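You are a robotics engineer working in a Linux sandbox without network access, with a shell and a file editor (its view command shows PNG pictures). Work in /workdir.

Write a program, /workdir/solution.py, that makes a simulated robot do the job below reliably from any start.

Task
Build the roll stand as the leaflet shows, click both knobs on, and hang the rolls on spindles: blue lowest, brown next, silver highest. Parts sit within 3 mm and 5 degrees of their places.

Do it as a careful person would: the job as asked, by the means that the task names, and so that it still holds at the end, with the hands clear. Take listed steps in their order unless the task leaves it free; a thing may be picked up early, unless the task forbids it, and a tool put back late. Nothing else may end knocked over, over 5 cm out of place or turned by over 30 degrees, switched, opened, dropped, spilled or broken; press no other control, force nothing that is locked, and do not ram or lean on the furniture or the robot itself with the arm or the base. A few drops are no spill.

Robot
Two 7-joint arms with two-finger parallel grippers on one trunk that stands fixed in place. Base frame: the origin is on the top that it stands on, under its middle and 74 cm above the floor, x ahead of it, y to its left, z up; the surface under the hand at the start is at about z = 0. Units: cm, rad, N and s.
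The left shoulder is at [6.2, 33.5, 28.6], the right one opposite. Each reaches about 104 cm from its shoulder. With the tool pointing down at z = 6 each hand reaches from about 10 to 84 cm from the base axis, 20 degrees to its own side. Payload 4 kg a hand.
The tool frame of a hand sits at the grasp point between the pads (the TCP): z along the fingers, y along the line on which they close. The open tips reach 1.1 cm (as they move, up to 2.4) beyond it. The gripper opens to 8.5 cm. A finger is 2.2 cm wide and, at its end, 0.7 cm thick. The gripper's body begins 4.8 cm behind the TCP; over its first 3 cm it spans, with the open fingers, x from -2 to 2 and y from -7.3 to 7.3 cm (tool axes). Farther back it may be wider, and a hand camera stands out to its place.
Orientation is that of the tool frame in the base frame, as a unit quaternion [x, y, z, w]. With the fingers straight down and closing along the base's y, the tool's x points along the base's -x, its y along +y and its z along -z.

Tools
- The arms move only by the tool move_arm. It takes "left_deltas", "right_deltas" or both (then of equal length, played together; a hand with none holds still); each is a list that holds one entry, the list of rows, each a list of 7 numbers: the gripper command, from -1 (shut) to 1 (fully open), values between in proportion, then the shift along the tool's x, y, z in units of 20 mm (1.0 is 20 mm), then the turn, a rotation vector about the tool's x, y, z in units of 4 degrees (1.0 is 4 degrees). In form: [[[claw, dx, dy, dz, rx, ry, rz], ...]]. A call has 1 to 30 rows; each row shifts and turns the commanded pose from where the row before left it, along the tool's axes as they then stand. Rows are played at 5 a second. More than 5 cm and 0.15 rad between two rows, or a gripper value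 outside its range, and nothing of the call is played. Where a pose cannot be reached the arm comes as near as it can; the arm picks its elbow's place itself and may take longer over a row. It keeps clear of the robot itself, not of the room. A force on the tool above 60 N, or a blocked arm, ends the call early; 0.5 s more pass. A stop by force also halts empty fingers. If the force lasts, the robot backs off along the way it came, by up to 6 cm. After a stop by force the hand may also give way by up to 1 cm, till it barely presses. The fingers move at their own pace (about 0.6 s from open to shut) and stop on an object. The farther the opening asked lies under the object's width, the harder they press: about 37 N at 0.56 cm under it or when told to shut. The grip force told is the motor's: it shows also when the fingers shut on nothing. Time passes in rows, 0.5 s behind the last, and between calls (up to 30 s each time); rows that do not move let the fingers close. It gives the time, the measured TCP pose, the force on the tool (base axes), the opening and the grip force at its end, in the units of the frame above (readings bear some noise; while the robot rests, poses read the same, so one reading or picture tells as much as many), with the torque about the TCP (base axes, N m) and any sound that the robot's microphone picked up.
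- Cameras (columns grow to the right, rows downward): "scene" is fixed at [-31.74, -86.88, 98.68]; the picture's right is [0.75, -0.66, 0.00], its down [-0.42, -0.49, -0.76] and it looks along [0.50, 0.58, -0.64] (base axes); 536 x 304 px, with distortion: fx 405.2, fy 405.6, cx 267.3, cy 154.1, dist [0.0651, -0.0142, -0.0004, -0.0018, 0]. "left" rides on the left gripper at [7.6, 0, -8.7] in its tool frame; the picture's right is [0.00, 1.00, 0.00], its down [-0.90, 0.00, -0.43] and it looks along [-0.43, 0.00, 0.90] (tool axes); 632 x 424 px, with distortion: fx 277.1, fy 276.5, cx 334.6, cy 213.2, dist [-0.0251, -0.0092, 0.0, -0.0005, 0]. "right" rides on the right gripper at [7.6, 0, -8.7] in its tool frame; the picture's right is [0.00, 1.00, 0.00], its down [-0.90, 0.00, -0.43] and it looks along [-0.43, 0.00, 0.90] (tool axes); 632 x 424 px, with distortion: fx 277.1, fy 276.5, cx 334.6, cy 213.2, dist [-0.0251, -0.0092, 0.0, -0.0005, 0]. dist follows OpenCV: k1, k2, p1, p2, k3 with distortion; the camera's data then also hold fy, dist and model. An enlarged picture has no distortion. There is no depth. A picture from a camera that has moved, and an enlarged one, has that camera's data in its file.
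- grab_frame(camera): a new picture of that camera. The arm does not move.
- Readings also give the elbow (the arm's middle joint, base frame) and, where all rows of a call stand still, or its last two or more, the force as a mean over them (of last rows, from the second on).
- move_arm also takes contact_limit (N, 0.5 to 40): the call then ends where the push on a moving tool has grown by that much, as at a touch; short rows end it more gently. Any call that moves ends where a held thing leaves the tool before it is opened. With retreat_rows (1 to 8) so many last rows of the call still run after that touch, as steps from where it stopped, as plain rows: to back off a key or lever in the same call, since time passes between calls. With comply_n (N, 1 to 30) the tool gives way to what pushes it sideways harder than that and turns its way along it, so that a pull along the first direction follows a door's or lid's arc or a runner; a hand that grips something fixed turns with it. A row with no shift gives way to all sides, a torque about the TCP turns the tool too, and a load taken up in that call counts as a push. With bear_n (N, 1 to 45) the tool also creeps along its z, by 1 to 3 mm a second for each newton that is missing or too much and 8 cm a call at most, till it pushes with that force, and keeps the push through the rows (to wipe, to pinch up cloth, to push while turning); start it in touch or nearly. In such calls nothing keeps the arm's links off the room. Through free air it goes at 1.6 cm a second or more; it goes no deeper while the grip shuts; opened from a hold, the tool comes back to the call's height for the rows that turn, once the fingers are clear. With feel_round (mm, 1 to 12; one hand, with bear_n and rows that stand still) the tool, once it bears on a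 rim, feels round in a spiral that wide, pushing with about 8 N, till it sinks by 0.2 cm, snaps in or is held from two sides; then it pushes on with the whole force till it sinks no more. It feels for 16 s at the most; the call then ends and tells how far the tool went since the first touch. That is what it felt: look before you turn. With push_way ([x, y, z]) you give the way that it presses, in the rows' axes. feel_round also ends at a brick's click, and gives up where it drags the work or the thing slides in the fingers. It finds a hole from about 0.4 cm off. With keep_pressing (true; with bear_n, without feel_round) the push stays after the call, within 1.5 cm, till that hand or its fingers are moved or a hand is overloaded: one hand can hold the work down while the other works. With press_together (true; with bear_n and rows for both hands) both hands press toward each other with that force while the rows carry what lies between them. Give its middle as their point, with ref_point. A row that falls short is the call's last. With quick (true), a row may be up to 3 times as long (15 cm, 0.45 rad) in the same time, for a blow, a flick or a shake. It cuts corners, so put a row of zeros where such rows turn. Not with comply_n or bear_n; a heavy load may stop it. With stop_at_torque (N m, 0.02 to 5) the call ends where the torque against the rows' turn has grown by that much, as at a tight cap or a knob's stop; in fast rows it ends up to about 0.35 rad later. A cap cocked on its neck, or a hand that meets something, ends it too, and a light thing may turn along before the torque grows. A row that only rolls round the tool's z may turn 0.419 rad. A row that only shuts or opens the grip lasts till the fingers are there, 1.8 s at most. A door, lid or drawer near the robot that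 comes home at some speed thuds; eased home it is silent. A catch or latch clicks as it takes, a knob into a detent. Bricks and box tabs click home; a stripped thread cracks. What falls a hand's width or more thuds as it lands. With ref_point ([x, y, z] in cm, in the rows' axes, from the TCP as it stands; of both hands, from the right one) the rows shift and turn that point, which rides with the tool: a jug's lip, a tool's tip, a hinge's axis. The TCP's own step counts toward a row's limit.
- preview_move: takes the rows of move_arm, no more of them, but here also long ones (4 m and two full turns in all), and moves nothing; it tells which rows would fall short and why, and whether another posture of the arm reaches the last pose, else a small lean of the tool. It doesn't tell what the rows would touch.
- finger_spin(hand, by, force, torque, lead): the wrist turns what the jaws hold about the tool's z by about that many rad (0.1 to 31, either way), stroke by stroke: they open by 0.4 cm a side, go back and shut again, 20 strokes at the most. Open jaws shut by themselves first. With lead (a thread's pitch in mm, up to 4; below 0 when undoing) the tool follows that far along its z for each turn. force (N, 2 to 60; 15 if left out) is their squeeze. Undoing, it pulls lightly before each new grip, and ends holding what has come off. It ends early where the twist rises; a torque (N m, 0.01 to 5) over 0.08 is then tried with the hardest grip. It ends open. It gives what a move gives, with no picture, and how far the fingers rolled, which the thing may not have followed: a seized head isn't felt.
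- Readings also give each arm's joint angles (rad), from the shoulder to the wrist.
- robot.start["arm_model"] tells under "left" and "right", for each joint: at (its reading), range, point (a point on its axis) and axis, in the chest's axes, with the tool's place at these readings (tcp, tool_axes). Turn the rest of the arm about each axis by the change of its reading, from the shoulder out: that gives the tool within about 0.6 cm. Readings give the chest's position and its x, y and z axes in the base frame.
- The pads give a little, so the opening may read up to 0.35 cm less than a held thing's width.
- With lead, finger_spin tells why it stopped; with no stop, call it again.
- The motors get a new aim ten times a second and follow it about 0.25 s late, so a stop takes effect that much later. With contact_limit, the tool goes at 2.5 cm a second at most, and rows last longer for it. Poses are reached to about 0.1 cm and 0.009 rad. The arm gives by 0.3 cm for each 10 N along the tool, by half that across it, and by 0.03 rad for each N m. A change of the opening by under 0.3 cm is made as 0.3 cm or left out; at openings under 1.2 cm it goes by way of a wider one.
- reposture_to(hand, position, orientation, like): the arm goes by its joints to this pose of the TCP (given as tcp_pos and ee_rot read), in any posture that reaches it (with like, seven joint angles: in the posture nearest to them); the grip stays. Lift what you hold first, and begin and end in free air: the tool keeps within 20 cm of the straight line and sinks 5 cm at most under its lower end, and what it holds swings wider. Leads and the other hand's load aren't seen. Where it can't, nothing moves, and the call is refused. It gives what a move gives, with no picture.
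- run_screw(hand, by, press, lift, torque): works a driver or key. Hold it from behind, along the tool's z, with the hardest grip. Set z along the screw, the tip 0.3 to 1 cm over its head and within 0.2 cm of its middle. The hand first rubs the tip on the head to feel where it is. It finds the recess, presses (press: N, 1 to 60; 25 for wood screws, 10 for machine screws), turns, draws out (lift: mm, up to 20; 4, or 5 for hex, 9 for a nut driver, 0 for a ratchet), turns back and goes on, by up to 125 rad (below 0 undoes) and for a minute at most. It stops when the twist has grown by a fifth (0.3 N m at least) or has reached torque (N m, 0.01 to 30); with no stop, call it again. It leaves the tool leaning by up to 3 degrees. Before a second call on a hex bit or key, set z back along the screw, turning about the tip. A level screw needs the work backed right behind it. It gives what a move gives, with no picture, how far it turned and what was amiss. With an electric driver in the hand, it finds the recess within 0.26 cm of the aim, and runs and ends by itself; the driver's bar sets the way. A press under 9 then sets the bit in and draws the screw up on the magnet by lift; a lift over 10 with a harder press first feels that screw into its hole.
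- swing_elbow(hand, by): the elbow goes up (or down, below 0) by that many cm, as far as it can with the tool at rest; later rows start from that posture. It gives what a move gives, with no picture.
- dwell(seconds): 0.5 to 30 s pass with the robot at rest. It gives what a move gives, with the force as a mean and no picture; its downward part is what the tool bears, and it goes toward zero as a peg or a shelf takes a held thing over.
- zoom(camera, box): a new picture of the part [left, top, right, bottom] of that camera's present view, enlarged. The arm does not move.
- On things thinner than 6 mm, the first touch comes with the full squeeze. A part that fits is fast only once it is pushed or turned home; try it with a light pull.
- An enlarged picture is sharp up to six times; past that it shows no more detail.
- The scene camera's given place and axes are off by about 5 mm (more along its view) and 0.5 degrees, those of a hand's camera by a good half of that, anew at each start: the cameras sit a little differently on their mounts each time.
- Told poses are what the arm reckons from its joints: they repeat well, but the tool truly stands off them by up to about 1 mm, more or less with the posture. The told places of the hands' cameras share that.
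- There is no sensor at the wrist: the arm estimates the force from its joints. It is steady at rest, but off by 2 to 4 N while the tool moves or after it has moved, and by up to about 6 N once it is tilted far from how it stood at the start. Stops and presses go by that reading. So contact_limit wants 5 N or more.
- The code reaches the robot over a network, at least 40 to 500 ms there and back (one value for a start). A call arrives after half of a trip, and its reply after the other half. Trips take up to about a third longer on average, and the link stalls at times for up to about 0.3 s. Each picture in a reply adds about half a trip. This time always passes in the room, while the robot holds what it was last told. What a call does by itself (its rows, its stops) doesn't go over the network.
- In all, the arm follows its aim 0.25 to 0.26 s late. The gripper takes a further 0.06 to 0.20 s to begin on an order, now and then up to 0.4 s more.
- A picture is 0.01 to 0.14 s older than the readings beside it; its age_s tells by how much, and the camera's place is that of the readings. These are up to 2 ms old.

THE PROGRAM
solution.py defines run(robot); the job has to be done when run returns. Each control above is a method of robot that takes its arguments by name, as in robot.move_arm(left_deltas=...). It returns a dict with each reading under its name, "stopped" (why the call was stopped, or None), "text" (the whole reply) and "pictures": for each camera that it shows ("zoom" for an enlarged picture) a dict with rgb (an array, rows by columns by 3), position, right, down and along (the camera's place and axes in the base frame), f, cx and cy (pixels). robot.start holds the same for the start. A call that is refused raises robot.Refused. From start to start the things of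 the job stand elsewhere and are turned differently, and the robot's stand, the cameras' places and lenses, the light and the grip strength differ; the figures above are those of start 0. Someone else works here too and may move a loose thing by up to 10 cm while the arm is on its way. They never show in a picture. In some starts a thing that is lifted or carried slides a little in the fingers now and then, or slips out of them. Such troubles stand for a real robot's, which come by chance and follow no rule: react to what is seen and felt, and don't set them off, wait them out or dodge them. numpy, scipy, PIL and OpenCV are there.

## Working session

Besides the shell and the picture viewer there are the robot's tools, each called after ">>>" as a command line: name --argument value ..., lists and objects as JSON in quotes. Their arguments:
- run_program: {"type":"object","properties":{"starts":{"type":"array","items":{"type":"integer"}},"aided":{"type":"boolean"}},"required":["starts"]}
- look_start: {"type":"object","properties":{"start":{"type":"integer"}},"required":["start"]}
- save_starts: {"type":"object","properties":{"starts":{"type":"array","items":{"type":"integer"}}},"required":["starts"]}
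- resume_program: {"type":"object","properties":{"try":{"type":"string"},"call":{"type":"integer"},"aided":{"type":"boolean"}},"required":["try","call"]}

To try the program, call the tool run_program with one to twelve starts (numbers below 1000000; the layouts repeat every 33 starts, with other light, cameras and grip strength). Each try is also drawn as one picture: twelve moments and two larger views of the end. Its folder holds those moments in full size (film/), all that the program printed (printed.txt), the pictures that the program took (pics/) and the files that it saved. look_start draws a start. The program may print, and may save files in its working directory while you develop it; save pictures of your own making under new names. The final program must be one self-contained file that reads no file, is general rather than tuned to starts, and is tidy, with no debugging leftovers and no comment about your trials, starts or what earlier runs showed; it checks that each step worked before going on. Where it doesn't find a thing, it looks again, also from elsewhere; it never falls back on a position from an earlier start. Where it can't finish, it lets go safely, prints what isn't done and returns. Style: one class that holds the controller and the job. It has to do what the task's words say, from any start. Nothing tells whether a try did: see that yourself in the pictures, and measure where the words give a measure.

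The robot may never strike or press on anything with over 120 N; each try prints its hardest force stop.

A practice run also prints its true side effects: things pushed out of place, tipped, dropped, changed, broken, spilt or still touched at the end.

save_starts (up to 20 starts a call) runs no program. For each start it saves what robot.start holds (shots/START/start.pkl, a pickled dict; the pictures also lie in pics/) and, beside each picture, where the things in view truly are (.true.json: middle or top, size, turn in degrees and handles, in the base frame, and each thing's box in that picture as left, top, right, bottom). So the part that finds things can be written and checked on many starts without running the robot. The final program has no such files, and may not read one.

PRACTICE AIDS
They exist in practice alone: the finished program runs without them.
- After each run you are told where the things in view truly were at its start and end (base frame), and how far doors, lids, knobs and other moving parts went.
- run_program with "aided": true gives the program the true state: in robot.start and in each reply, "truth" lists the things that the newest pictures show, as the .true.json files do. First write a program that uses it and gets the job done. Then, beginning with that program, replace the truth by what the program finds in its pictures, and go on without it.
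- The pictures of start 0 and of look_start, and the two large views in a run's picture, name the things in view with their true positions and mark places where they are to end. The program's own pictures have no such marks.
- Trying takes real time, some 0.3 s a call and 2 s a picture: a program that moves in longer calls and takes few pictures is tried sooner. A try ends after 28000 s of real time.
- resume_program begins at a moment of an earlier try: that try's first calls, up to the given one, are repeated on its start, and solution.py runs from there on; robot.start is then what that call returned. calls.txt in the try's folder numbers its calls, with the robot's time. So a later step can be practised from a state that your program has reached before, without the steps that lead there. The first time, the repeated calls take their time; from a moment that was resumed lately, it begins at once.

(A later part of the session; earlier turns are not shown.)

```bash
cd /workdir; cat dev/p2_arm.py
```

```text
class RollStand:
    """The robot's controller and the job."""

    def __init__(self, robot):
        self.robot = robot
        self.arms = {hand: self.arm_model(hand) for hand in HANDS}
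        self.joints, self.tool, self.width = {}, {}, {}
        self.read(robot.start)
        self.asked = {hand: OPEN for hand in HANDS}
        self.holds = {hand: [] for hand in HANDS}
        pictures = robot.start["pictures"]
        self.camera = {hand: inverse(self.tool[hand]) @ frame(*[pictures[hand][key] for key in ("right", "down", "position")])
                       for hand in HANDS}
        self.mount = {hand: np.eye(4) for hand in HANDS}
        self.white = {}
        self.refused = {hand: [] for hand in HANDS}
        self.shunned = []
        self.heard = ""
        self.parts = {}
        self.fixtures, self.limits = [], []
        self.steps = [(kind, place) for kind, places in PLACES.items() for place in places]
        self.stand_checked = False

    @staticmethod
    def new_part(kind, pose, name=None):
        return Record(name=name or kind, kind=kind, shape=SHAPES[kind], pose=pose, hold=None, grip=None, taken=None,
                      home=None, place=None, lost=False, strayed=False)

    # ------------------------------------------------------------ the arms' model

    def arm_model(self, hand):
        """Joint axes and tool pose with all joints at zero, where the arm points straight up."""
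        told = self.robot.start["arm_model"][hand]
        chest = shift(*self.robot.start["chest position"])
        chest[:3, :3] = np.transpose(self.robot.start["chest axes"])
        points, axes = [], []
        for point, axis, at in zip(told["point"], unit(told["axis"]), told["at"]):
            points.append(moved(chest, np.array(point)))
            axes.append(chest[:3, :3] @ axis)
            chest = chest @ shift(*point) @ turn(axis, -np.degrees(at)) @ inverse(shift(*point))
        points, axes = np.array(points), np.array(axes)
        skew = np.zeros((7, 4, 4))
        skew[:, :3, :3] = np.cross(np.eye(3), axes[:, None])
        skew[:, :3, 3] = np.cross(points, axes)
        tool = chest @ frame(*told["tool_axes"][:2], told["tcp"])
        low, high = np.transpose(told["range"])
        return Record(points=np.c_[points, np.ones(7)], axes=axes, skew=skew, square=skew @ skew, tool=tool,
                      low=np.maximum(low + 0.06, [-9, -9, -9, 0.3, -9, -9, -9]), high=high - [.06, .06, .06, .03, .06, .04, .06])

    def forward(self, hand, joints):
        """The tool's pose, and a point on each joint's axis and its direction."""
        arm = self.arms[hand]
        links = np.eye(4) + np.sin(joints)[:, None, None] * arm.skew + (1 - np.cos(joints))[:, None, None] * arm.square
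        for k in range(1, 7):
            links[k] = links[k - 1] @ links[k]
        return (links[6] @ arm.tool, np.einsum("kij,kj->ki", links[:, :3], arm.points),
                np.einsum("kij,kj->ki", links[:, :3, :3], arm.axes))

    def follow(self, hand, joints, poses):
        """The postures that the arm takes along these poses, or None where a joint runs out."""
        arm, postures = self.arms[hand], []
        low, high = np.minimum(arm.low, joints), np.maximum(arm.high, joints)
        for pose in poses:
            joints = self.settle(hand, joints, pose)
            if joints is None or np.any(joints < low - 0.01) or np.any(joints > high + 0.01):
                return None
            postures.append(joints)
        return postures

    def settle(self, hand, joints, pose):
        """The posture at this pose that the least joint motion leads to."""
        for _ in range(8):
            tool, points, axes = self.forward(hand, joints)
            error = np.r_[(pose[:3, 3] - tool[:3, 3]) / 100, cv2.Rodrigues(pose[:3, :3] @ tool[:3, :3].T)[0][:, 0]]
            if norm(error) < 5e-4:
                return joints
            jacobian = np.vstack([np.cross(axes, tool[:3, 3] - points).T / 100, axes.T])
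            joints = joints + jacobian.T @ np.linalg.solve(jacobian @ jacobian.T + 1e-5 * np.eye(6), error)
        return None

    def postures(self, hand, pose):
        """Elbow-up postures at this pose, the easiest first."""
        arm = self.arms[hand]
        shoulder = np.r_[arm.points[0, :2], arm.points[1, 2]]
        upper, fore, last = np.diff([arm.points[1, 2], arm.points[3, 2], arm.points[5, 2], arm.tool[2, 3]])
        span = pose[:3, 3] - last * pose[:3, 2] - shoulder
        reach, along = norm(span), unit(span)
        if not 24 < reach < upper + fore - 0.7:
            return []
        foot = (upper ** 2 - fore ** 2 + reach ** 2) / (2 * reach)
        signs = np.sign(arm.axes.sum(1))

        def splits(rotation):
            first, second = np.arctan2(rotation[1, 2], rotation[0, 2]), np.arccos(np.clip(rotation[2, 2], -1, 1))
            third = np.arctan2(rotation[2, 1], -rotation[2, 0])
            return [(first, second, third), (first + np.pi, -second, third + np.pi)]

        found = []
        for swivel in (1, 15, -15, 35, -35, 55, -55):
            aside = turn(along, swivel)[:3, :3] @ unit(Z - along * along[2])
            to_elbow = foot * along + np.sqrt(upper ** 2 - foot ** 2) * aside
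            hinge = unit(np.cross(to_elbow, span))
            first = np.column_stack([np.cross(hinge, unit(to_elbow)), hinge, unit(to_elbow)])
            bend = angle(to_elbow, span - to_elbow)
            rest = (first @ turn(Y, bend)[:3, :3]).T @ pose[:3, :3] @ arm.tool[:3, :3].T
            for a, b in itertools.product(splits(first), splits(rest)):
                joints = (signs * np.r_[a, np.radians(bend), b] + np.pi) % (2 * np.pi) - np.pi
                if np.all(joints > arm.low - 0.05) and np.all(joints < arm.high + 0.05):
                    strain = abs(swivel) / 40 + 0.3 * np.sum(joints[[0, 2, 4]] ** 2) + 0.5 * norm(joints - self.joints[hand])
                    found.append((strain, joints))
        settled = [self.settle(hand, joints, pose) for _, joints in sorted(found, key=lambda item: item[0])[:7]]
        return [q for q in settled if q is not None and np.all(q > arm.low) and np.all(q < arm.high)]

    # ------------------------------------------------------------ room around the arms

    def arm_balls(self, hand, joints):
        """The upper arm and the forearm as rows of x, y, z and radius."""
        points = self.forward(hand, joints)[1]
        centres = np.vstack([np.linspace(points[1], points[3], 9)[2:], np.linspace(points[3], points[5], 8)[1:]])
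        return np.c_[centres, np.r_[np.full(6, 5.5), 7.0, np.full(6, 5.0), 6.0]]

    def trunk_balls(self, margin=0.0):
        """The arms' columns, with a margin, their shoulders, and the mast."""
        balls = [(-0.27 * z, 0, 8 + z, 3.0) for z in range(0, 100, 4)]
        for arm in self.arms.values():
            x, y = arm.points[0, :2]
            balls += [(x, y, z, 4.8 + margin) for z in np.arange(0, 23, 2.0)] + [(x, y, 25.5, 5.8), (x, y, 29, 6.3)]
        return np.array(balls)

    def load_points(self, hand):
        """What this hand carries, as points in the tool's axes."""
        loads = [moved(part.grip, part.shape.points[::3]) for part in self.holds[hand]]
        return np.vstack(loads) if loads else np.zeros((0, 3))

    def coarse_balls(self, hand, joints):
        """An arm in this posture with its hand and its load, in a coarse form."""
        balls = hand_balls(round(self.width[hand], 1))
        fine = balls[:, 3] < 1
        load = self.load_points(hand)[::6]
        balls = np.vstack([balls[~fine], balls[fine][::7] + [0, 0, 0, 0.6], np.c_[load, np.ones(len(load))]])
        return np.vstack([self.arm_balls(hand, joints), carried(self.forward(hand, joints)[0], balls)])

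    def obstacles(self, hand, without=(), alone=False):
        """All that this hand has to keep clear of; alone leaves out the other arm."""
        things = [part for part in list(self.parts.values()) + self.fixtures
                  if part.grip is None and not part.lost and not any(part is left_out for left_out in without)]
        other = [] if alone else [self.coarse_balls(OTHER[hand], self.joints[OTHER[hand]]) + [0, 0, 0, 1.0]]
        return Record(things=things, balls=np.vstack([self.trunk_balls(1.0)] + other))

    def room(self, balls, obstacles):
        """The least distance between these balls and the obstacles."""
        centres, radii = balls[:, :3], balls[:, 3]
        least = min(np.min(centres @ normal - offset - radii) for normal, offset in self.limits)
        low, high = centres.min(0) - 12, centres.max(0) + 12
        for thing in obstacles.things:
            near = norm(centres - moved(thing.pose, thing.shape.middle)) - radii < thing.shape.radius + 4
            if near.any():
                least = min(least, np.min(distance(thing.shape, moved(inverse(thing.pose), centres[near])) - radii[near]))
        others = obstacles.balls[np.all((obstacles.balls[:, :3] > low) & (obstacles.balls[:, :3] < high), axis=1)]
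        return min(least, apart(balls, others))

    def hand_room(self, poses, opening, obstacles, load=None, enough=-np.inf):
        """The least room for the hand and its load over these poses; it gives up below enough."""
        balls = hand_balls(round(opening, 1))
        if load is not None and len(load):
            balls = np.vstack([balls, np.c_[load, np.zeros(len(load))]])
        least = np.inf
        for pose in poses:
            least = min(least, self.room(carried(pose, balls), obstacles))
            if least < enough:
                break
        return least

    def arm_room(self, hand, postures, obstacles):
        """The least room for the arm's links, and between the hand and its own upper arm."""
        least = np.inf
        for joints in postures:
            balls, tool = self.arm_balls(hand, joints), self.forward(hand, joints)[0]
            fist = moved(tool, np.array([[0, 0, 0], [0, 0, -6], [3, 0, -10], [0, 0, -14]]))
            least = min(least, self.room(balls[1:], obstacles), np.min(norm(fist[:, None] - balls[:5, :3])) - 12)
        return least

    def passable(self, hand, joints, stops, obstacles):
        """Whether the arm, in this posture at the first stop, can go on through all the others."""
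        rest = self.follow(hand, joints, line(stops, 3.0))
        return rest is not None and self.arm_room(hand, [joints] + rest[::-2], obstacles) > 1.0

    def posture_for(self, hand, stops, obstacles):
        return next((joints for joints in self.postures(hand, stops[0]) if self.passable(hand, joints, stops, obstacles)), None)

    # ------------------------------------------------------------ moving

    def read(self, reply):
        for hand in HANDS:
            self.joints[hand] = np.array(reply[hand + "_joint angles"])
            self.tool[hand] = shift(*reply[hand + "_tcp_pos"])
            self.tool[hand][:3, :3] = Rotation.from_quat(reply[hand + "_ee_rot"]).as_matrix()
            self.width[hand] = float(np.clip(reply[hand + "_grip_width"], 0, OPEN))
        self.reply = reply

    def carry_on(self, reply):
        """Takes in a reply, and moves what the hands hold along with them."""
        self.read(reply)
        self.heard += str(reply.get("heard", ""))
        for hand in HANDS:
            for part in self.holds[hand]:
                part.pose = self.tool[hand] @ part.grip
        for hand, load in self.holds.items():
            if load and (self.width[hand] < load[0].hold.width - 0.6 or reply[hand + "_grasp_force"] < 1.0):
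                for part in self.unload(hand):
                    part.lost = True
                raise Trouble(f"the {load[0].name} slipped out of the {hand} hand")
        return reply["stopped"]

    def unload(self, hand):
        load, self.holds[hand] = self.holds[hand], []
        for part in load:
            part.grip = None
        return load

    def rows(self, hand, poses):
        grip = 2 * self.asked[hand] / OPEN - 1
        steps = [gap(a, b) for a, b in zip([self.tool[hand]] + poses, poses)]
        return [[grip] + [float(v) for v in step / [2, 2, 2, 4, 4, 4]] for step in steps]

    def play(self, hand, poses, **options):
        """Moves the tool through the poses; gives why it did not get to the last, if it did not."""
        while poses:
            poses = line([self.tool[hand], poses[0]], 4.8, 8.4) + poses[1:]
            now, poses = poses[:30], poses[30:]
            if stopped := self.carry_on(self.robot.move_arm(**{hand + "_deltas": [self.rows(hand, now)]}, **options)):
                return stopped
            if norm(gap(self.tool[hand], now[-1]) / [1, 1, 1, 4, 4, 4]) > 1.2:
                return SHORT
        return None

    def move(self, hand, *stops, step=3.0):
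        """A move in free air along straight lines."""
        if stopped := self.play(hand, line([self.tool[hand], *stops], step)):
            raise Trouble(f"the {hand} hand did not get there ({stopped})")

    def home_in(self, hand, pose):
        """A move, and then small ones until the tool stands right at the pose."""
        for _ in range(3):
            off = gap(self.tool[hand], pose)
            if norm(off[:3]) < 0.09 and norm(off[3:]) < 0.3:
                break
            self.move(hand, pose, step=2.0)

    def fingers(self, hand, opening):
        self.asked[hand] = float(np.clip(opening, 0, OPEN))
        self.play(hand, [self.tool[hand]])

    def swung(self, hand, joints):
        """The tool's pose in this posture, but tilted so that a spindle that lies loose in its load is level."""
        pose = self.forward(hand, joints)[0]
        for spindle in self.holds[hand][1:]:
            axis = (pose @ spindle.grip)[:3, 0]
            pose[:3, :3] = turn(unit(np.cross(Z, axis)), 90 - angle(axis, Z))[:3, :3] @ pose[:3, :3]
        return pose

    def sweep_is_clear(self, hand, a, b, obstacles, margin):
        """Whether the arm can swing by its joints from posture a to posture b."""
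        if any(np.abs(swing - [a, b]).max() < 0.25 for swing in self.refused[hand]):
            return False
        count = int(np.abs(b - a).max() / 0.07) + 2
        postures = np.linspace(a, b, count)
        poses = [self.swung(hand, joints) for joints in postures]
        places = np.array([pose[:3, 3] for pose in poses])
        if np.max(norm(places - np.linspace(places[0], places[-1], count))) > 14 or places[:, 2].min() < places[[0, -1], 2].min() - 3:
            return False
        if self.holds[hand][1:] and self.follow(hand, a, poses[::2]) is None:
            return False
        opening, load = self.width[hand], self.load_points(hand)
        need = min(margin, self.hand_room([poses[0], poses[-1]], opening, obstacles, load) - 0.3)
        middle_first = sorted(range(1, count - 1), key=lambda k: (k % 4 > 0, abs(k - count / 2)))
        if self.hand_room([poses[k] for k in middle_first], opening, obstacles, load, need) < need:
            return False
        return self.arm_room(hand, postures[::3], obstacles) > min(1.0, self.arm_room(hand, [a, b], obstacles) - 0.3)

    def route(self, hand, goal, margin, strays=0):
        """Postures that lead from the present one to the goal by clear swings, or None; strays are random ones to try too."""
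        obstacles, start = self.obstacles(hand), self.joints[hand]
        if self.sweep_is_clear(hand, start, goal, obstacles, margin):
            return [goal]
        nodes = [start, goal]
        for end in (start, goal):
            pose = self.forward(hand, end)[0]
            outward = unit((pose[:3, 3] - self.arms[hand].points[0, :3]) * [1, 1, 0])
            inward = (36, 0, 30) - pose[:3, 3]
            for way in (8 * Z, 16 * Z, 26 * Z, -10 * pose[:3, 2], 12 * Z + 10 * outward, 22 * Z + 14 * outward, 10 * unit(inward), 0.7 * inward):
                postures = self.follow(hand, end, line([pose, shift(*way) @ pose]))
                nodes += postures[-1:] if postures else []
        for between in np.linspace(start, goal, 5)[1:-1]:
            pose = self.forward(hand, between)[0]
            for place in (np.r_[pose[:2, 3], 30.0], np.r_[pose[:2, 3], 40.0], np.r_[36.0, 0.5 * pose[1, 3], 36.0]):
                postures = self.follow(hand, between, line([pose, shift(*(place - pose[:3, 3])) @ pose]))
                nodes += postures[-1:] if postures else []
        scatter = np.random.default_rng(0).normal(size=(strays, 7)) * [0.4, 0.25, 0.2, 0.35, 0.3, 0.4, 0.3]
        scatter = np.clip(np.linspace(start, goal, strays) + scatter, self.arms[hand].low, self.arms[hand].high)
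        nodes += [q for q in scatter if 20 < self.forward(hand, q)[0][2, 3] < 60 and self.arm_room(hand, [q], obstacles) > 2]
        opening, load = self.width[hand], self.load_points(hand)
        nodes[2:] = [q for q in nodes[2:] if self.hand_room([self.forward(hand, q)[0]], opening, obstacles, load) > margin]

        def length(i, j):
            return norm((nodes[i] - nodes[j]) * [1, 2, 1, 2, 0.5, 1, 0.3])

        queue, reached = [(0.0, 0.0, [0])], set()
        while queue:
            _, cost, path = heapq.heappop(queue)
            last = path[-1]
            if last in reached or (last and not self.sweep_is_clear(hand, nodes[path[-2]], nodes[last], obstacles, margin)):
                continue
            if last == 1:
                return [nodes[k] for k in path[1:]]
            reached.add(last)
            for k in set(range(len(nodes))) - reached:
                total = cost + length(last, k) + 0.5
                heapq.heappush(queue, (total + length(k, 1), total, path + [k]))
        return None

    def curve(self, hand, a, b):
        """Tool poses, a row apart, along which the joints turn evenly from posture a to posture b."""
        shares = np.linspace(0, 1, 25)
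        poses = [self.swung(hand, a + share * (b - a)) for share in shares]
        ways = np.array([gap(*pair) for pair in zip(poses, poses[1:])])
        rows = np.r_[0, np.cumsum(np.maximum(norm(ways[:, :3]) / 3.6, norm(ways[:, 3:]) / 7) + 1e-6)] * (1.4 if self.holds[hand][1:] else 1)
        marks = np.r_[np.linspace(0.4, rows[-1] - 0.4, int(rows[-1]) + 2) if rows[-1] > 1 else [], rows[-1]]
        return [self.swung(hand, a + share * (b - a)) for share in np.interp(marks, rows, shares)]

    def reposture(self, hand, joints, halves=2):
        """Swings the arm by its joints, if that is refused by halves, but never with a loose spindle; tells whether it did."""
        start, pose = self.joints[hand], self.forward(hand, joints)[0]
        if np.abs(start - joints).max() < 0.1:
            return True
        if self.holds[hand][1:]:
            return False
        try:
            stopped = self.carry_on(self.robot.reposture_to(hand=hand, position=pose[:3, 3].tolist(), like=joints.tolist(),
                                                            orientation=Rotation.from_matrix(pose[:3, :3]).as_quat().tolist()))
        except self.robot.Refused:
            print("  refused", halves, start, joints)  # DEV
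            return halves > 0 and all(self.reposture(hand, to, halves - 1) for to in ((start + joints) / 2, joints))
        if stopped:
            raise Trouble(f"the {hand} arm was stopped on its way ({stopped})")
        return True

    def go_along(self, hand, nodes, stops, alone):
        """Takes the arm through these postures, by rows where they keep it clear; tells whether it got to the end."""
        obstacles = self.obstacles(hand)
        for a, b in zip([self.joints[hand]] + nodes, nodes):
            poses = self.curve(hand, a, b)
            postures = self.follow(hand, self.joints[hand], poses)
            if postures is None or self.arm_room(hand, postures[::2], obstacles) < min(1.0, self.arm_room(hand, [a, b], obstacles) - 0.3):
                stopped = None if self.reposture(hand, a) and self.reposture(hand, b) else SHORT
            else:
                stopped = self.play(hand, poses)
            if stopped == SHORT:
                self.refused[hand] += [np.array([start, b]) for start in (a, self.joints[hand])]
                return False
            if stopped:
                raise Trouble(f"the {hand} arm was stopped on its way ({stopped})")
        elbows = [self.forward(hand, joints)[1][3] for joints in (self.joints[hand], nodes[-1])]
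        if norm(elbows[0] - elbows[1]) > 14 or not self.passable(hand, self.joints[hand], [self.tool[hand], *stops], self.obstacles(hand, alone=alone)):
            if not self.reposture(hand, nodes[-1]):
                self.refused[hand].append(np.array([self.joints[hand], nodes[-1]]))
                return False
        return True

    def find_way(self, hand, goal, stops=(), alone=False):
        """Takes the arm round whatever is in the way to a posture, or one as good for going on through the stops; tells whether it did."""
        for _ in range(4):
            nodes = self.route(hand, goal, 3.0) or self.route(hand, goal, 1.2) or self.route(hand, goal, 1.2, 200)
            if nodes is None or self.go_along(hand, nodes, stops, alone):
                return nodes is not None
        return False

    def travel(self, hand, goal, stops, alone=False):
        if not self.find_way(hand, goal, stops, alone):
            raise Trouble(f"no clear way for the {hand} arm")

    def hanging(self, hand):
        """The tool pointing down, or with a roll as much aslant as keeps that level."""
        grips = [part.grip for part in self.holds[hand] if part.kind in SEATS]
        return DOWN @ turn(Y, sum(np.degrees(np.arctan(grip[2, 0] / grip[0, 0])) for grip in grips))

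    def make_way(self, hand, postures):
        """Takes the other arm aside, if it is low or near where this arm is going to be."""
        other, now = OTHER[hand], self.joints[OTHER[hand]]
        postures = list(np.linspace(self.joints[hand], postures[0], 4)[1:-1]) + list(postures)
        needed = np.vstack([self.coarse_balls(hand, joints) for joints in postures])
        present = apart(needed, self.coarse_balls(other, now)) if self.tool[other][2, 3] > 20 else -np.inf
        if present > 9:
            return
        wall, obstacles, choices = -self.limits[2][1], self.obstacles(other), []
        sides = (wall - 17, wall - 26, wall - 36) if other == "left" else (-24, -32, -44, -56, -66)
        spots = [(x, y, 30) for x in (34, 22, 44) for y in sides if y > wall - 104 or not self.holds[other]]
        for spot, yaw in itertools.product(spots, (heading(-self.tool[other][:3, 0]), -90, 180, 90)):
            pose = shift(*spot) @ turn(Z, yaw) @ self.hanging(other)
            if self.hand_room([pose], self.width[other], obstacles, self.load_points(other)) > 3:
                for joints in self.postures(other, pose)[:2]:
                    free = apart(needed, self.coarse_balls(other, joints))
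                    if free > present + 2 and self.arm_room(other, [joints], obstacles) > 2:
                        choices.append((2 * np.abs(joints - now).max() + 6 * max(abs(joints[6]) - 2.5, 0) - min(free, 14), joints))
        self.travel_to_one(other, choices)

    def travel_to_one(self, hand, choices, before=None):
        """Takes the arm to the cheapest of these postures to which there is a way; tells whether it did."""
        choices = [joints for _, joints in sorted(choices, key=lambda choice: choice[0])]
        for joints, strays in [(joints, 0) for joints in choices[:5]] + [(joints, 200) for joints in choices[:1]]:
            if before:
                before(hand, [joints])
            if self.route(hand, joints, 1.2, strays) and self.find_way(hand, joints):
                return True
        return False

    def visit(self, hand, poses, alone=True):
        """Takes the hand to an early or easy one of these poses, and tells whether it did; if alone, the other arm makes way."""
        obstacles, choices = self.obstacles(hand, alone=alone), []
        for rank, pose in enumerate(poses):
            if len(choices) < 4 and self.hand_room([pose], self.width[hand], obstacles, self.load_points(hand)) > 1.5:
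                joints = self.posture_for(hand, [pose], obstacles)
                if joints is not None:
                    choices.append((0.3 * rank + np.abs(joints - self.joints[hand]).max() + 3 * max(abs(joints[6]) - 2.5, 0), joints))
        return self.travel_to_one(hand, choices, self.make_way if alone else None)

    def go(self, hand, stops, without=()):
        """Takes the hand to the first of the stops, in a posture that is good for the others; if that fails they are shunned."""
        self.shunned.append(stops[-2])
        posture = self.posture_for(hand, stops, self.obstacles(hand, without, alone=True))
        if posture is None:
            raise Trouble(f"the {hand} arm cannot reach there")
        self.make_way(hand, [posture] + self.follow(hand, posture, line(stops, 3.0))[::-4])
        self.travel(hand, posture, stops[1:])
        self.shunned.pop()
```

```bash
cd /workdir; cat dev/t_blind.py | head -150; mkdir -p /tmp/bl; cp dev/*.py /tmp/bl/; cd /tmp/bl; (OMP_NUM_THREADS=1 nohup python3 t_blind.py 4 6 17 23 > b1.txt 2>&1 &); (OMP_NUM_THREADS=1 nohup python3 t_blind.py 3 12 18 28 > b2.txt 2>&1 &)
```

```text
"""Kinematic dry run of the whole job on the true layouts, without pictures."""
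from util import *
import json, glob, time, io, contextlib, traceback
from multiprocessing import Pool
class Fake:
    class Refused(Exception): pass
    def __init__(s,start): s.start=start; s.t=0; s.rep=0; s.least=(9,'')
    def bind(s,j): s.j=j; s.q={h:j.joints[h].copy() for h in HANDS}; s.w={h:8.5 for h in HANDS}
    def reply(s,stopped=None):
        o={'stopped':stopped,'t':round(s.t),'text':'chest axes'+' '*70}
        for h in HANDS:
            P=s.j.forward(h,s.q[h])[0]; o[h+'_joint angles']=s.q[h].tolist(); o[h+'_tcp_pos']=P[:3,3].tolist(); o[h+'_ee_rot']=Rotation.from_matrix(P[:3,:3]).as_quat().tolist(); o[h+'_grip_width']=s.w[h]; o[h+'_force']=[0,0,0]; o[h+'_grasp_force']=10.0; o['heard']='snap'
        return o
    def move_arm(s,**k):
        for h in HANDS:
            if h+'_deltas' in k:
                P=s.j.forward(h,s.q[h])[0]; rows=k[h+'_deltas'][0]; assert len(rows)<=30
                for r in rows:
                    st=np.array(r[1:])*[2,2,2,4,4,4]; assert norm(st[:3])<=5 and norm(st[3:])<=8.59,(st,)
                    P=P@motion(st); q=s.j.settle(h,s.q[h],P); a=s.j.arms[h]
                    if q is None or np.any(q<a.low-.06) or np.any(q>a.high+.03): return s.reply('joint limit')
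                    s.q[h]=q; s.t+=.2
                w=(rows[-1][0]+1)*4.25
                if w<.01:
                    near=min(s.j.parts.values(),key=lambda p:distance(p.shape,moved(inverse(p.pose),moved(P,np.array([[0,0,1.3]]))))[0]-(.7 if p.kind in SEATS else 0)*1)
                    w=s.w[h] if s.j.holds[h] else near.shape.width
                s.w[h]=w; s.t+=.7
        return s.reply()
    def reposture_to(s,hand,like,**k):
        s.t+=np.abs(s.q[hand]-like).max()/.35; s.rep+=1; s.q[hand]=np.array(like); return s.reply()
    def dwell(s,**k): return s.reply()
class Blind(RollStand):
    def look(s,h): return Record(pose=s.tool[h]@s.camera[h])
    def snap(s,*a,**k): pass
    def examine(s,p): pass
    def wrong_way_round(s,*a): return False
    def fit(s,*a,**k): pass
    def match(s,*a,**k): return 1.0,100
    def clasp(s,hand,part,width): s.asked[hand]=width; s.play(hand,[s.tool[hand]]); return True
    def lower(s,hand,target,force,beyond=0): s.play(hand,line([s.tool[hand],target],.25)); return 0.0
def truth(n):
    things=[]
    for f in glob.glob(f'/workdir/shots/{n}/pics/*.true.json'):
        for t in json.load(open(f))['things']:
            if not any(t['name']==u['name'] and t['centre']==u['centre'] for u in things): things.append(t)
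    return things
def setup(n):
    start=pickle.load(open(f'/workdir/shots/{n}/start.pkl','rb')); r=Fake(start); j=Blind(r); r.bind(j); count={}
    for t in truth(n):
        k,P=truepose(t)
        if 'draining' in t['name']:
            k='left tray' if t['size'][2]>3 else 'right tray'; P=shift(*t['centre'][:2],0)@turn(Z,t['yaw']+90)
        if k is None: continue
        if k in SEATS and 0<t['tilt']<8 and t['foot_top_z'][1]-t['foot_top_z'][0]>t['size'][1]+.3:
            rise=np.degrees(np.arcsin((t['foot_top_z'][1]-t['foot_top_z'][0]-t['size'][1])/20)); tray=[u for u in truth(n) if 'draining' in u['name'] and u['size'][2]>3]
            toward=P[:3,0]@(np.array(tray[0]['centre'])-P[:3,3]) if tray else 1
            P=P@turn(Y,-rise*np.sign(toward))
        if k=='knob' and t['tilt']==90: P=shift(*t['centre'])@turn(Z,t['yaw'])
        if k=='knob' and t['tilt']==180: P=P@turn(Z,180)
        count[k]=count.get(k,0)+1; name=f'{k} {count[k]}' if k in('panel','knob','spindle') else k
        j.parts[name]=j.new_part(k,P,name)
    for k,c,at in (('knob',1,(18,-20)),('knob',2,(12,-10)),('silver',1,None)):
        if count.get(k,0)<c:
            name=f'{k} {c}' if at else k; j.parts[name]=j.new_part(k,shift(*at,1.05)@ON_END if at else shift(13,9,1.75)@turn(Z,60),name)
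    for k,y in (('left tray',1),('right tray',-1)):
        if k not in j.parts: j.parts[k]=j.new_part(k,(j.parts['brown'].pose@shift(0,-3.3,-3.9) if y>0 else j.parts['tie'].pose@shift(0,-7.6,-2.3))@turn(Z,90))
    left,right=(j.parts[name].pose[:3,3] for name in('left tray','right tray')); leaflet=unit(np.array([-26.5,0,19.3]))
    j.limits=[(Z,0.0),(-X,-right[0]-38),(-Y,-max((left[1]+right[1])/2+56,left[1]+21))]
    lf=[t for t in truth(n) if 'leaflet' in t['name']][0]
    j.fixtures=[j.new_part('mast foot',np.eye(4)),j.new_part('leaflet',shift(lf['centre'][0]-9.9,lf['centre'][1]))]
    return r,j
def one(n):
    out=io.StringIO(); t=time.time(); r=Fake(None)
    with contextlib.redirect_stdout(out):
        try:
            r,j=setup(n); j.stand_up_knobs(); j.face_stand()
            for _ in range(12):
                for kind,place in j.remaining()[:1]: (j.hang if kind in SEATS else j.fit_on)(kind,place)
            res='OK'
        except Trouble as e: res='TROUBLE '+str(e); print(traceback.format_exc(),{h:(j.tool[h][:3,3],j.joints[h]) for h in HANDS})
        except Exception: res=traceback.format_exc()[-700:]
    L=out.getvalue().splitlines(); open(f'/tmp/blind_{n}.txt','w').write(out.getvalue())
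    brief=' '.join(l.split()[0][:2]+l.split()[1][0].upper()+str(round(float(l.split()[2]),1)) for l in L if len(l.split())==4 and l.split()[0] in SHAPES and l.split()[1] in HANDS)
    return f"{n} {res} t={r.t:.0f} rep={r.rep} cpu={time.time()-t:.0f} | {brief} | {[' '.join(l.split()[1:3]) for l in L if l.startswith('  hang')]} {[' '.join(l.split()[-3:]) for l in L if l.startswith('  meet')]}"
if __name__=='__main__':
    ns=[int(a) for a in sys.argv[1:]] or range(33)
    with Pool(2) as p:
        for s in p.imap(one,ns): print(s,flush=True)
```

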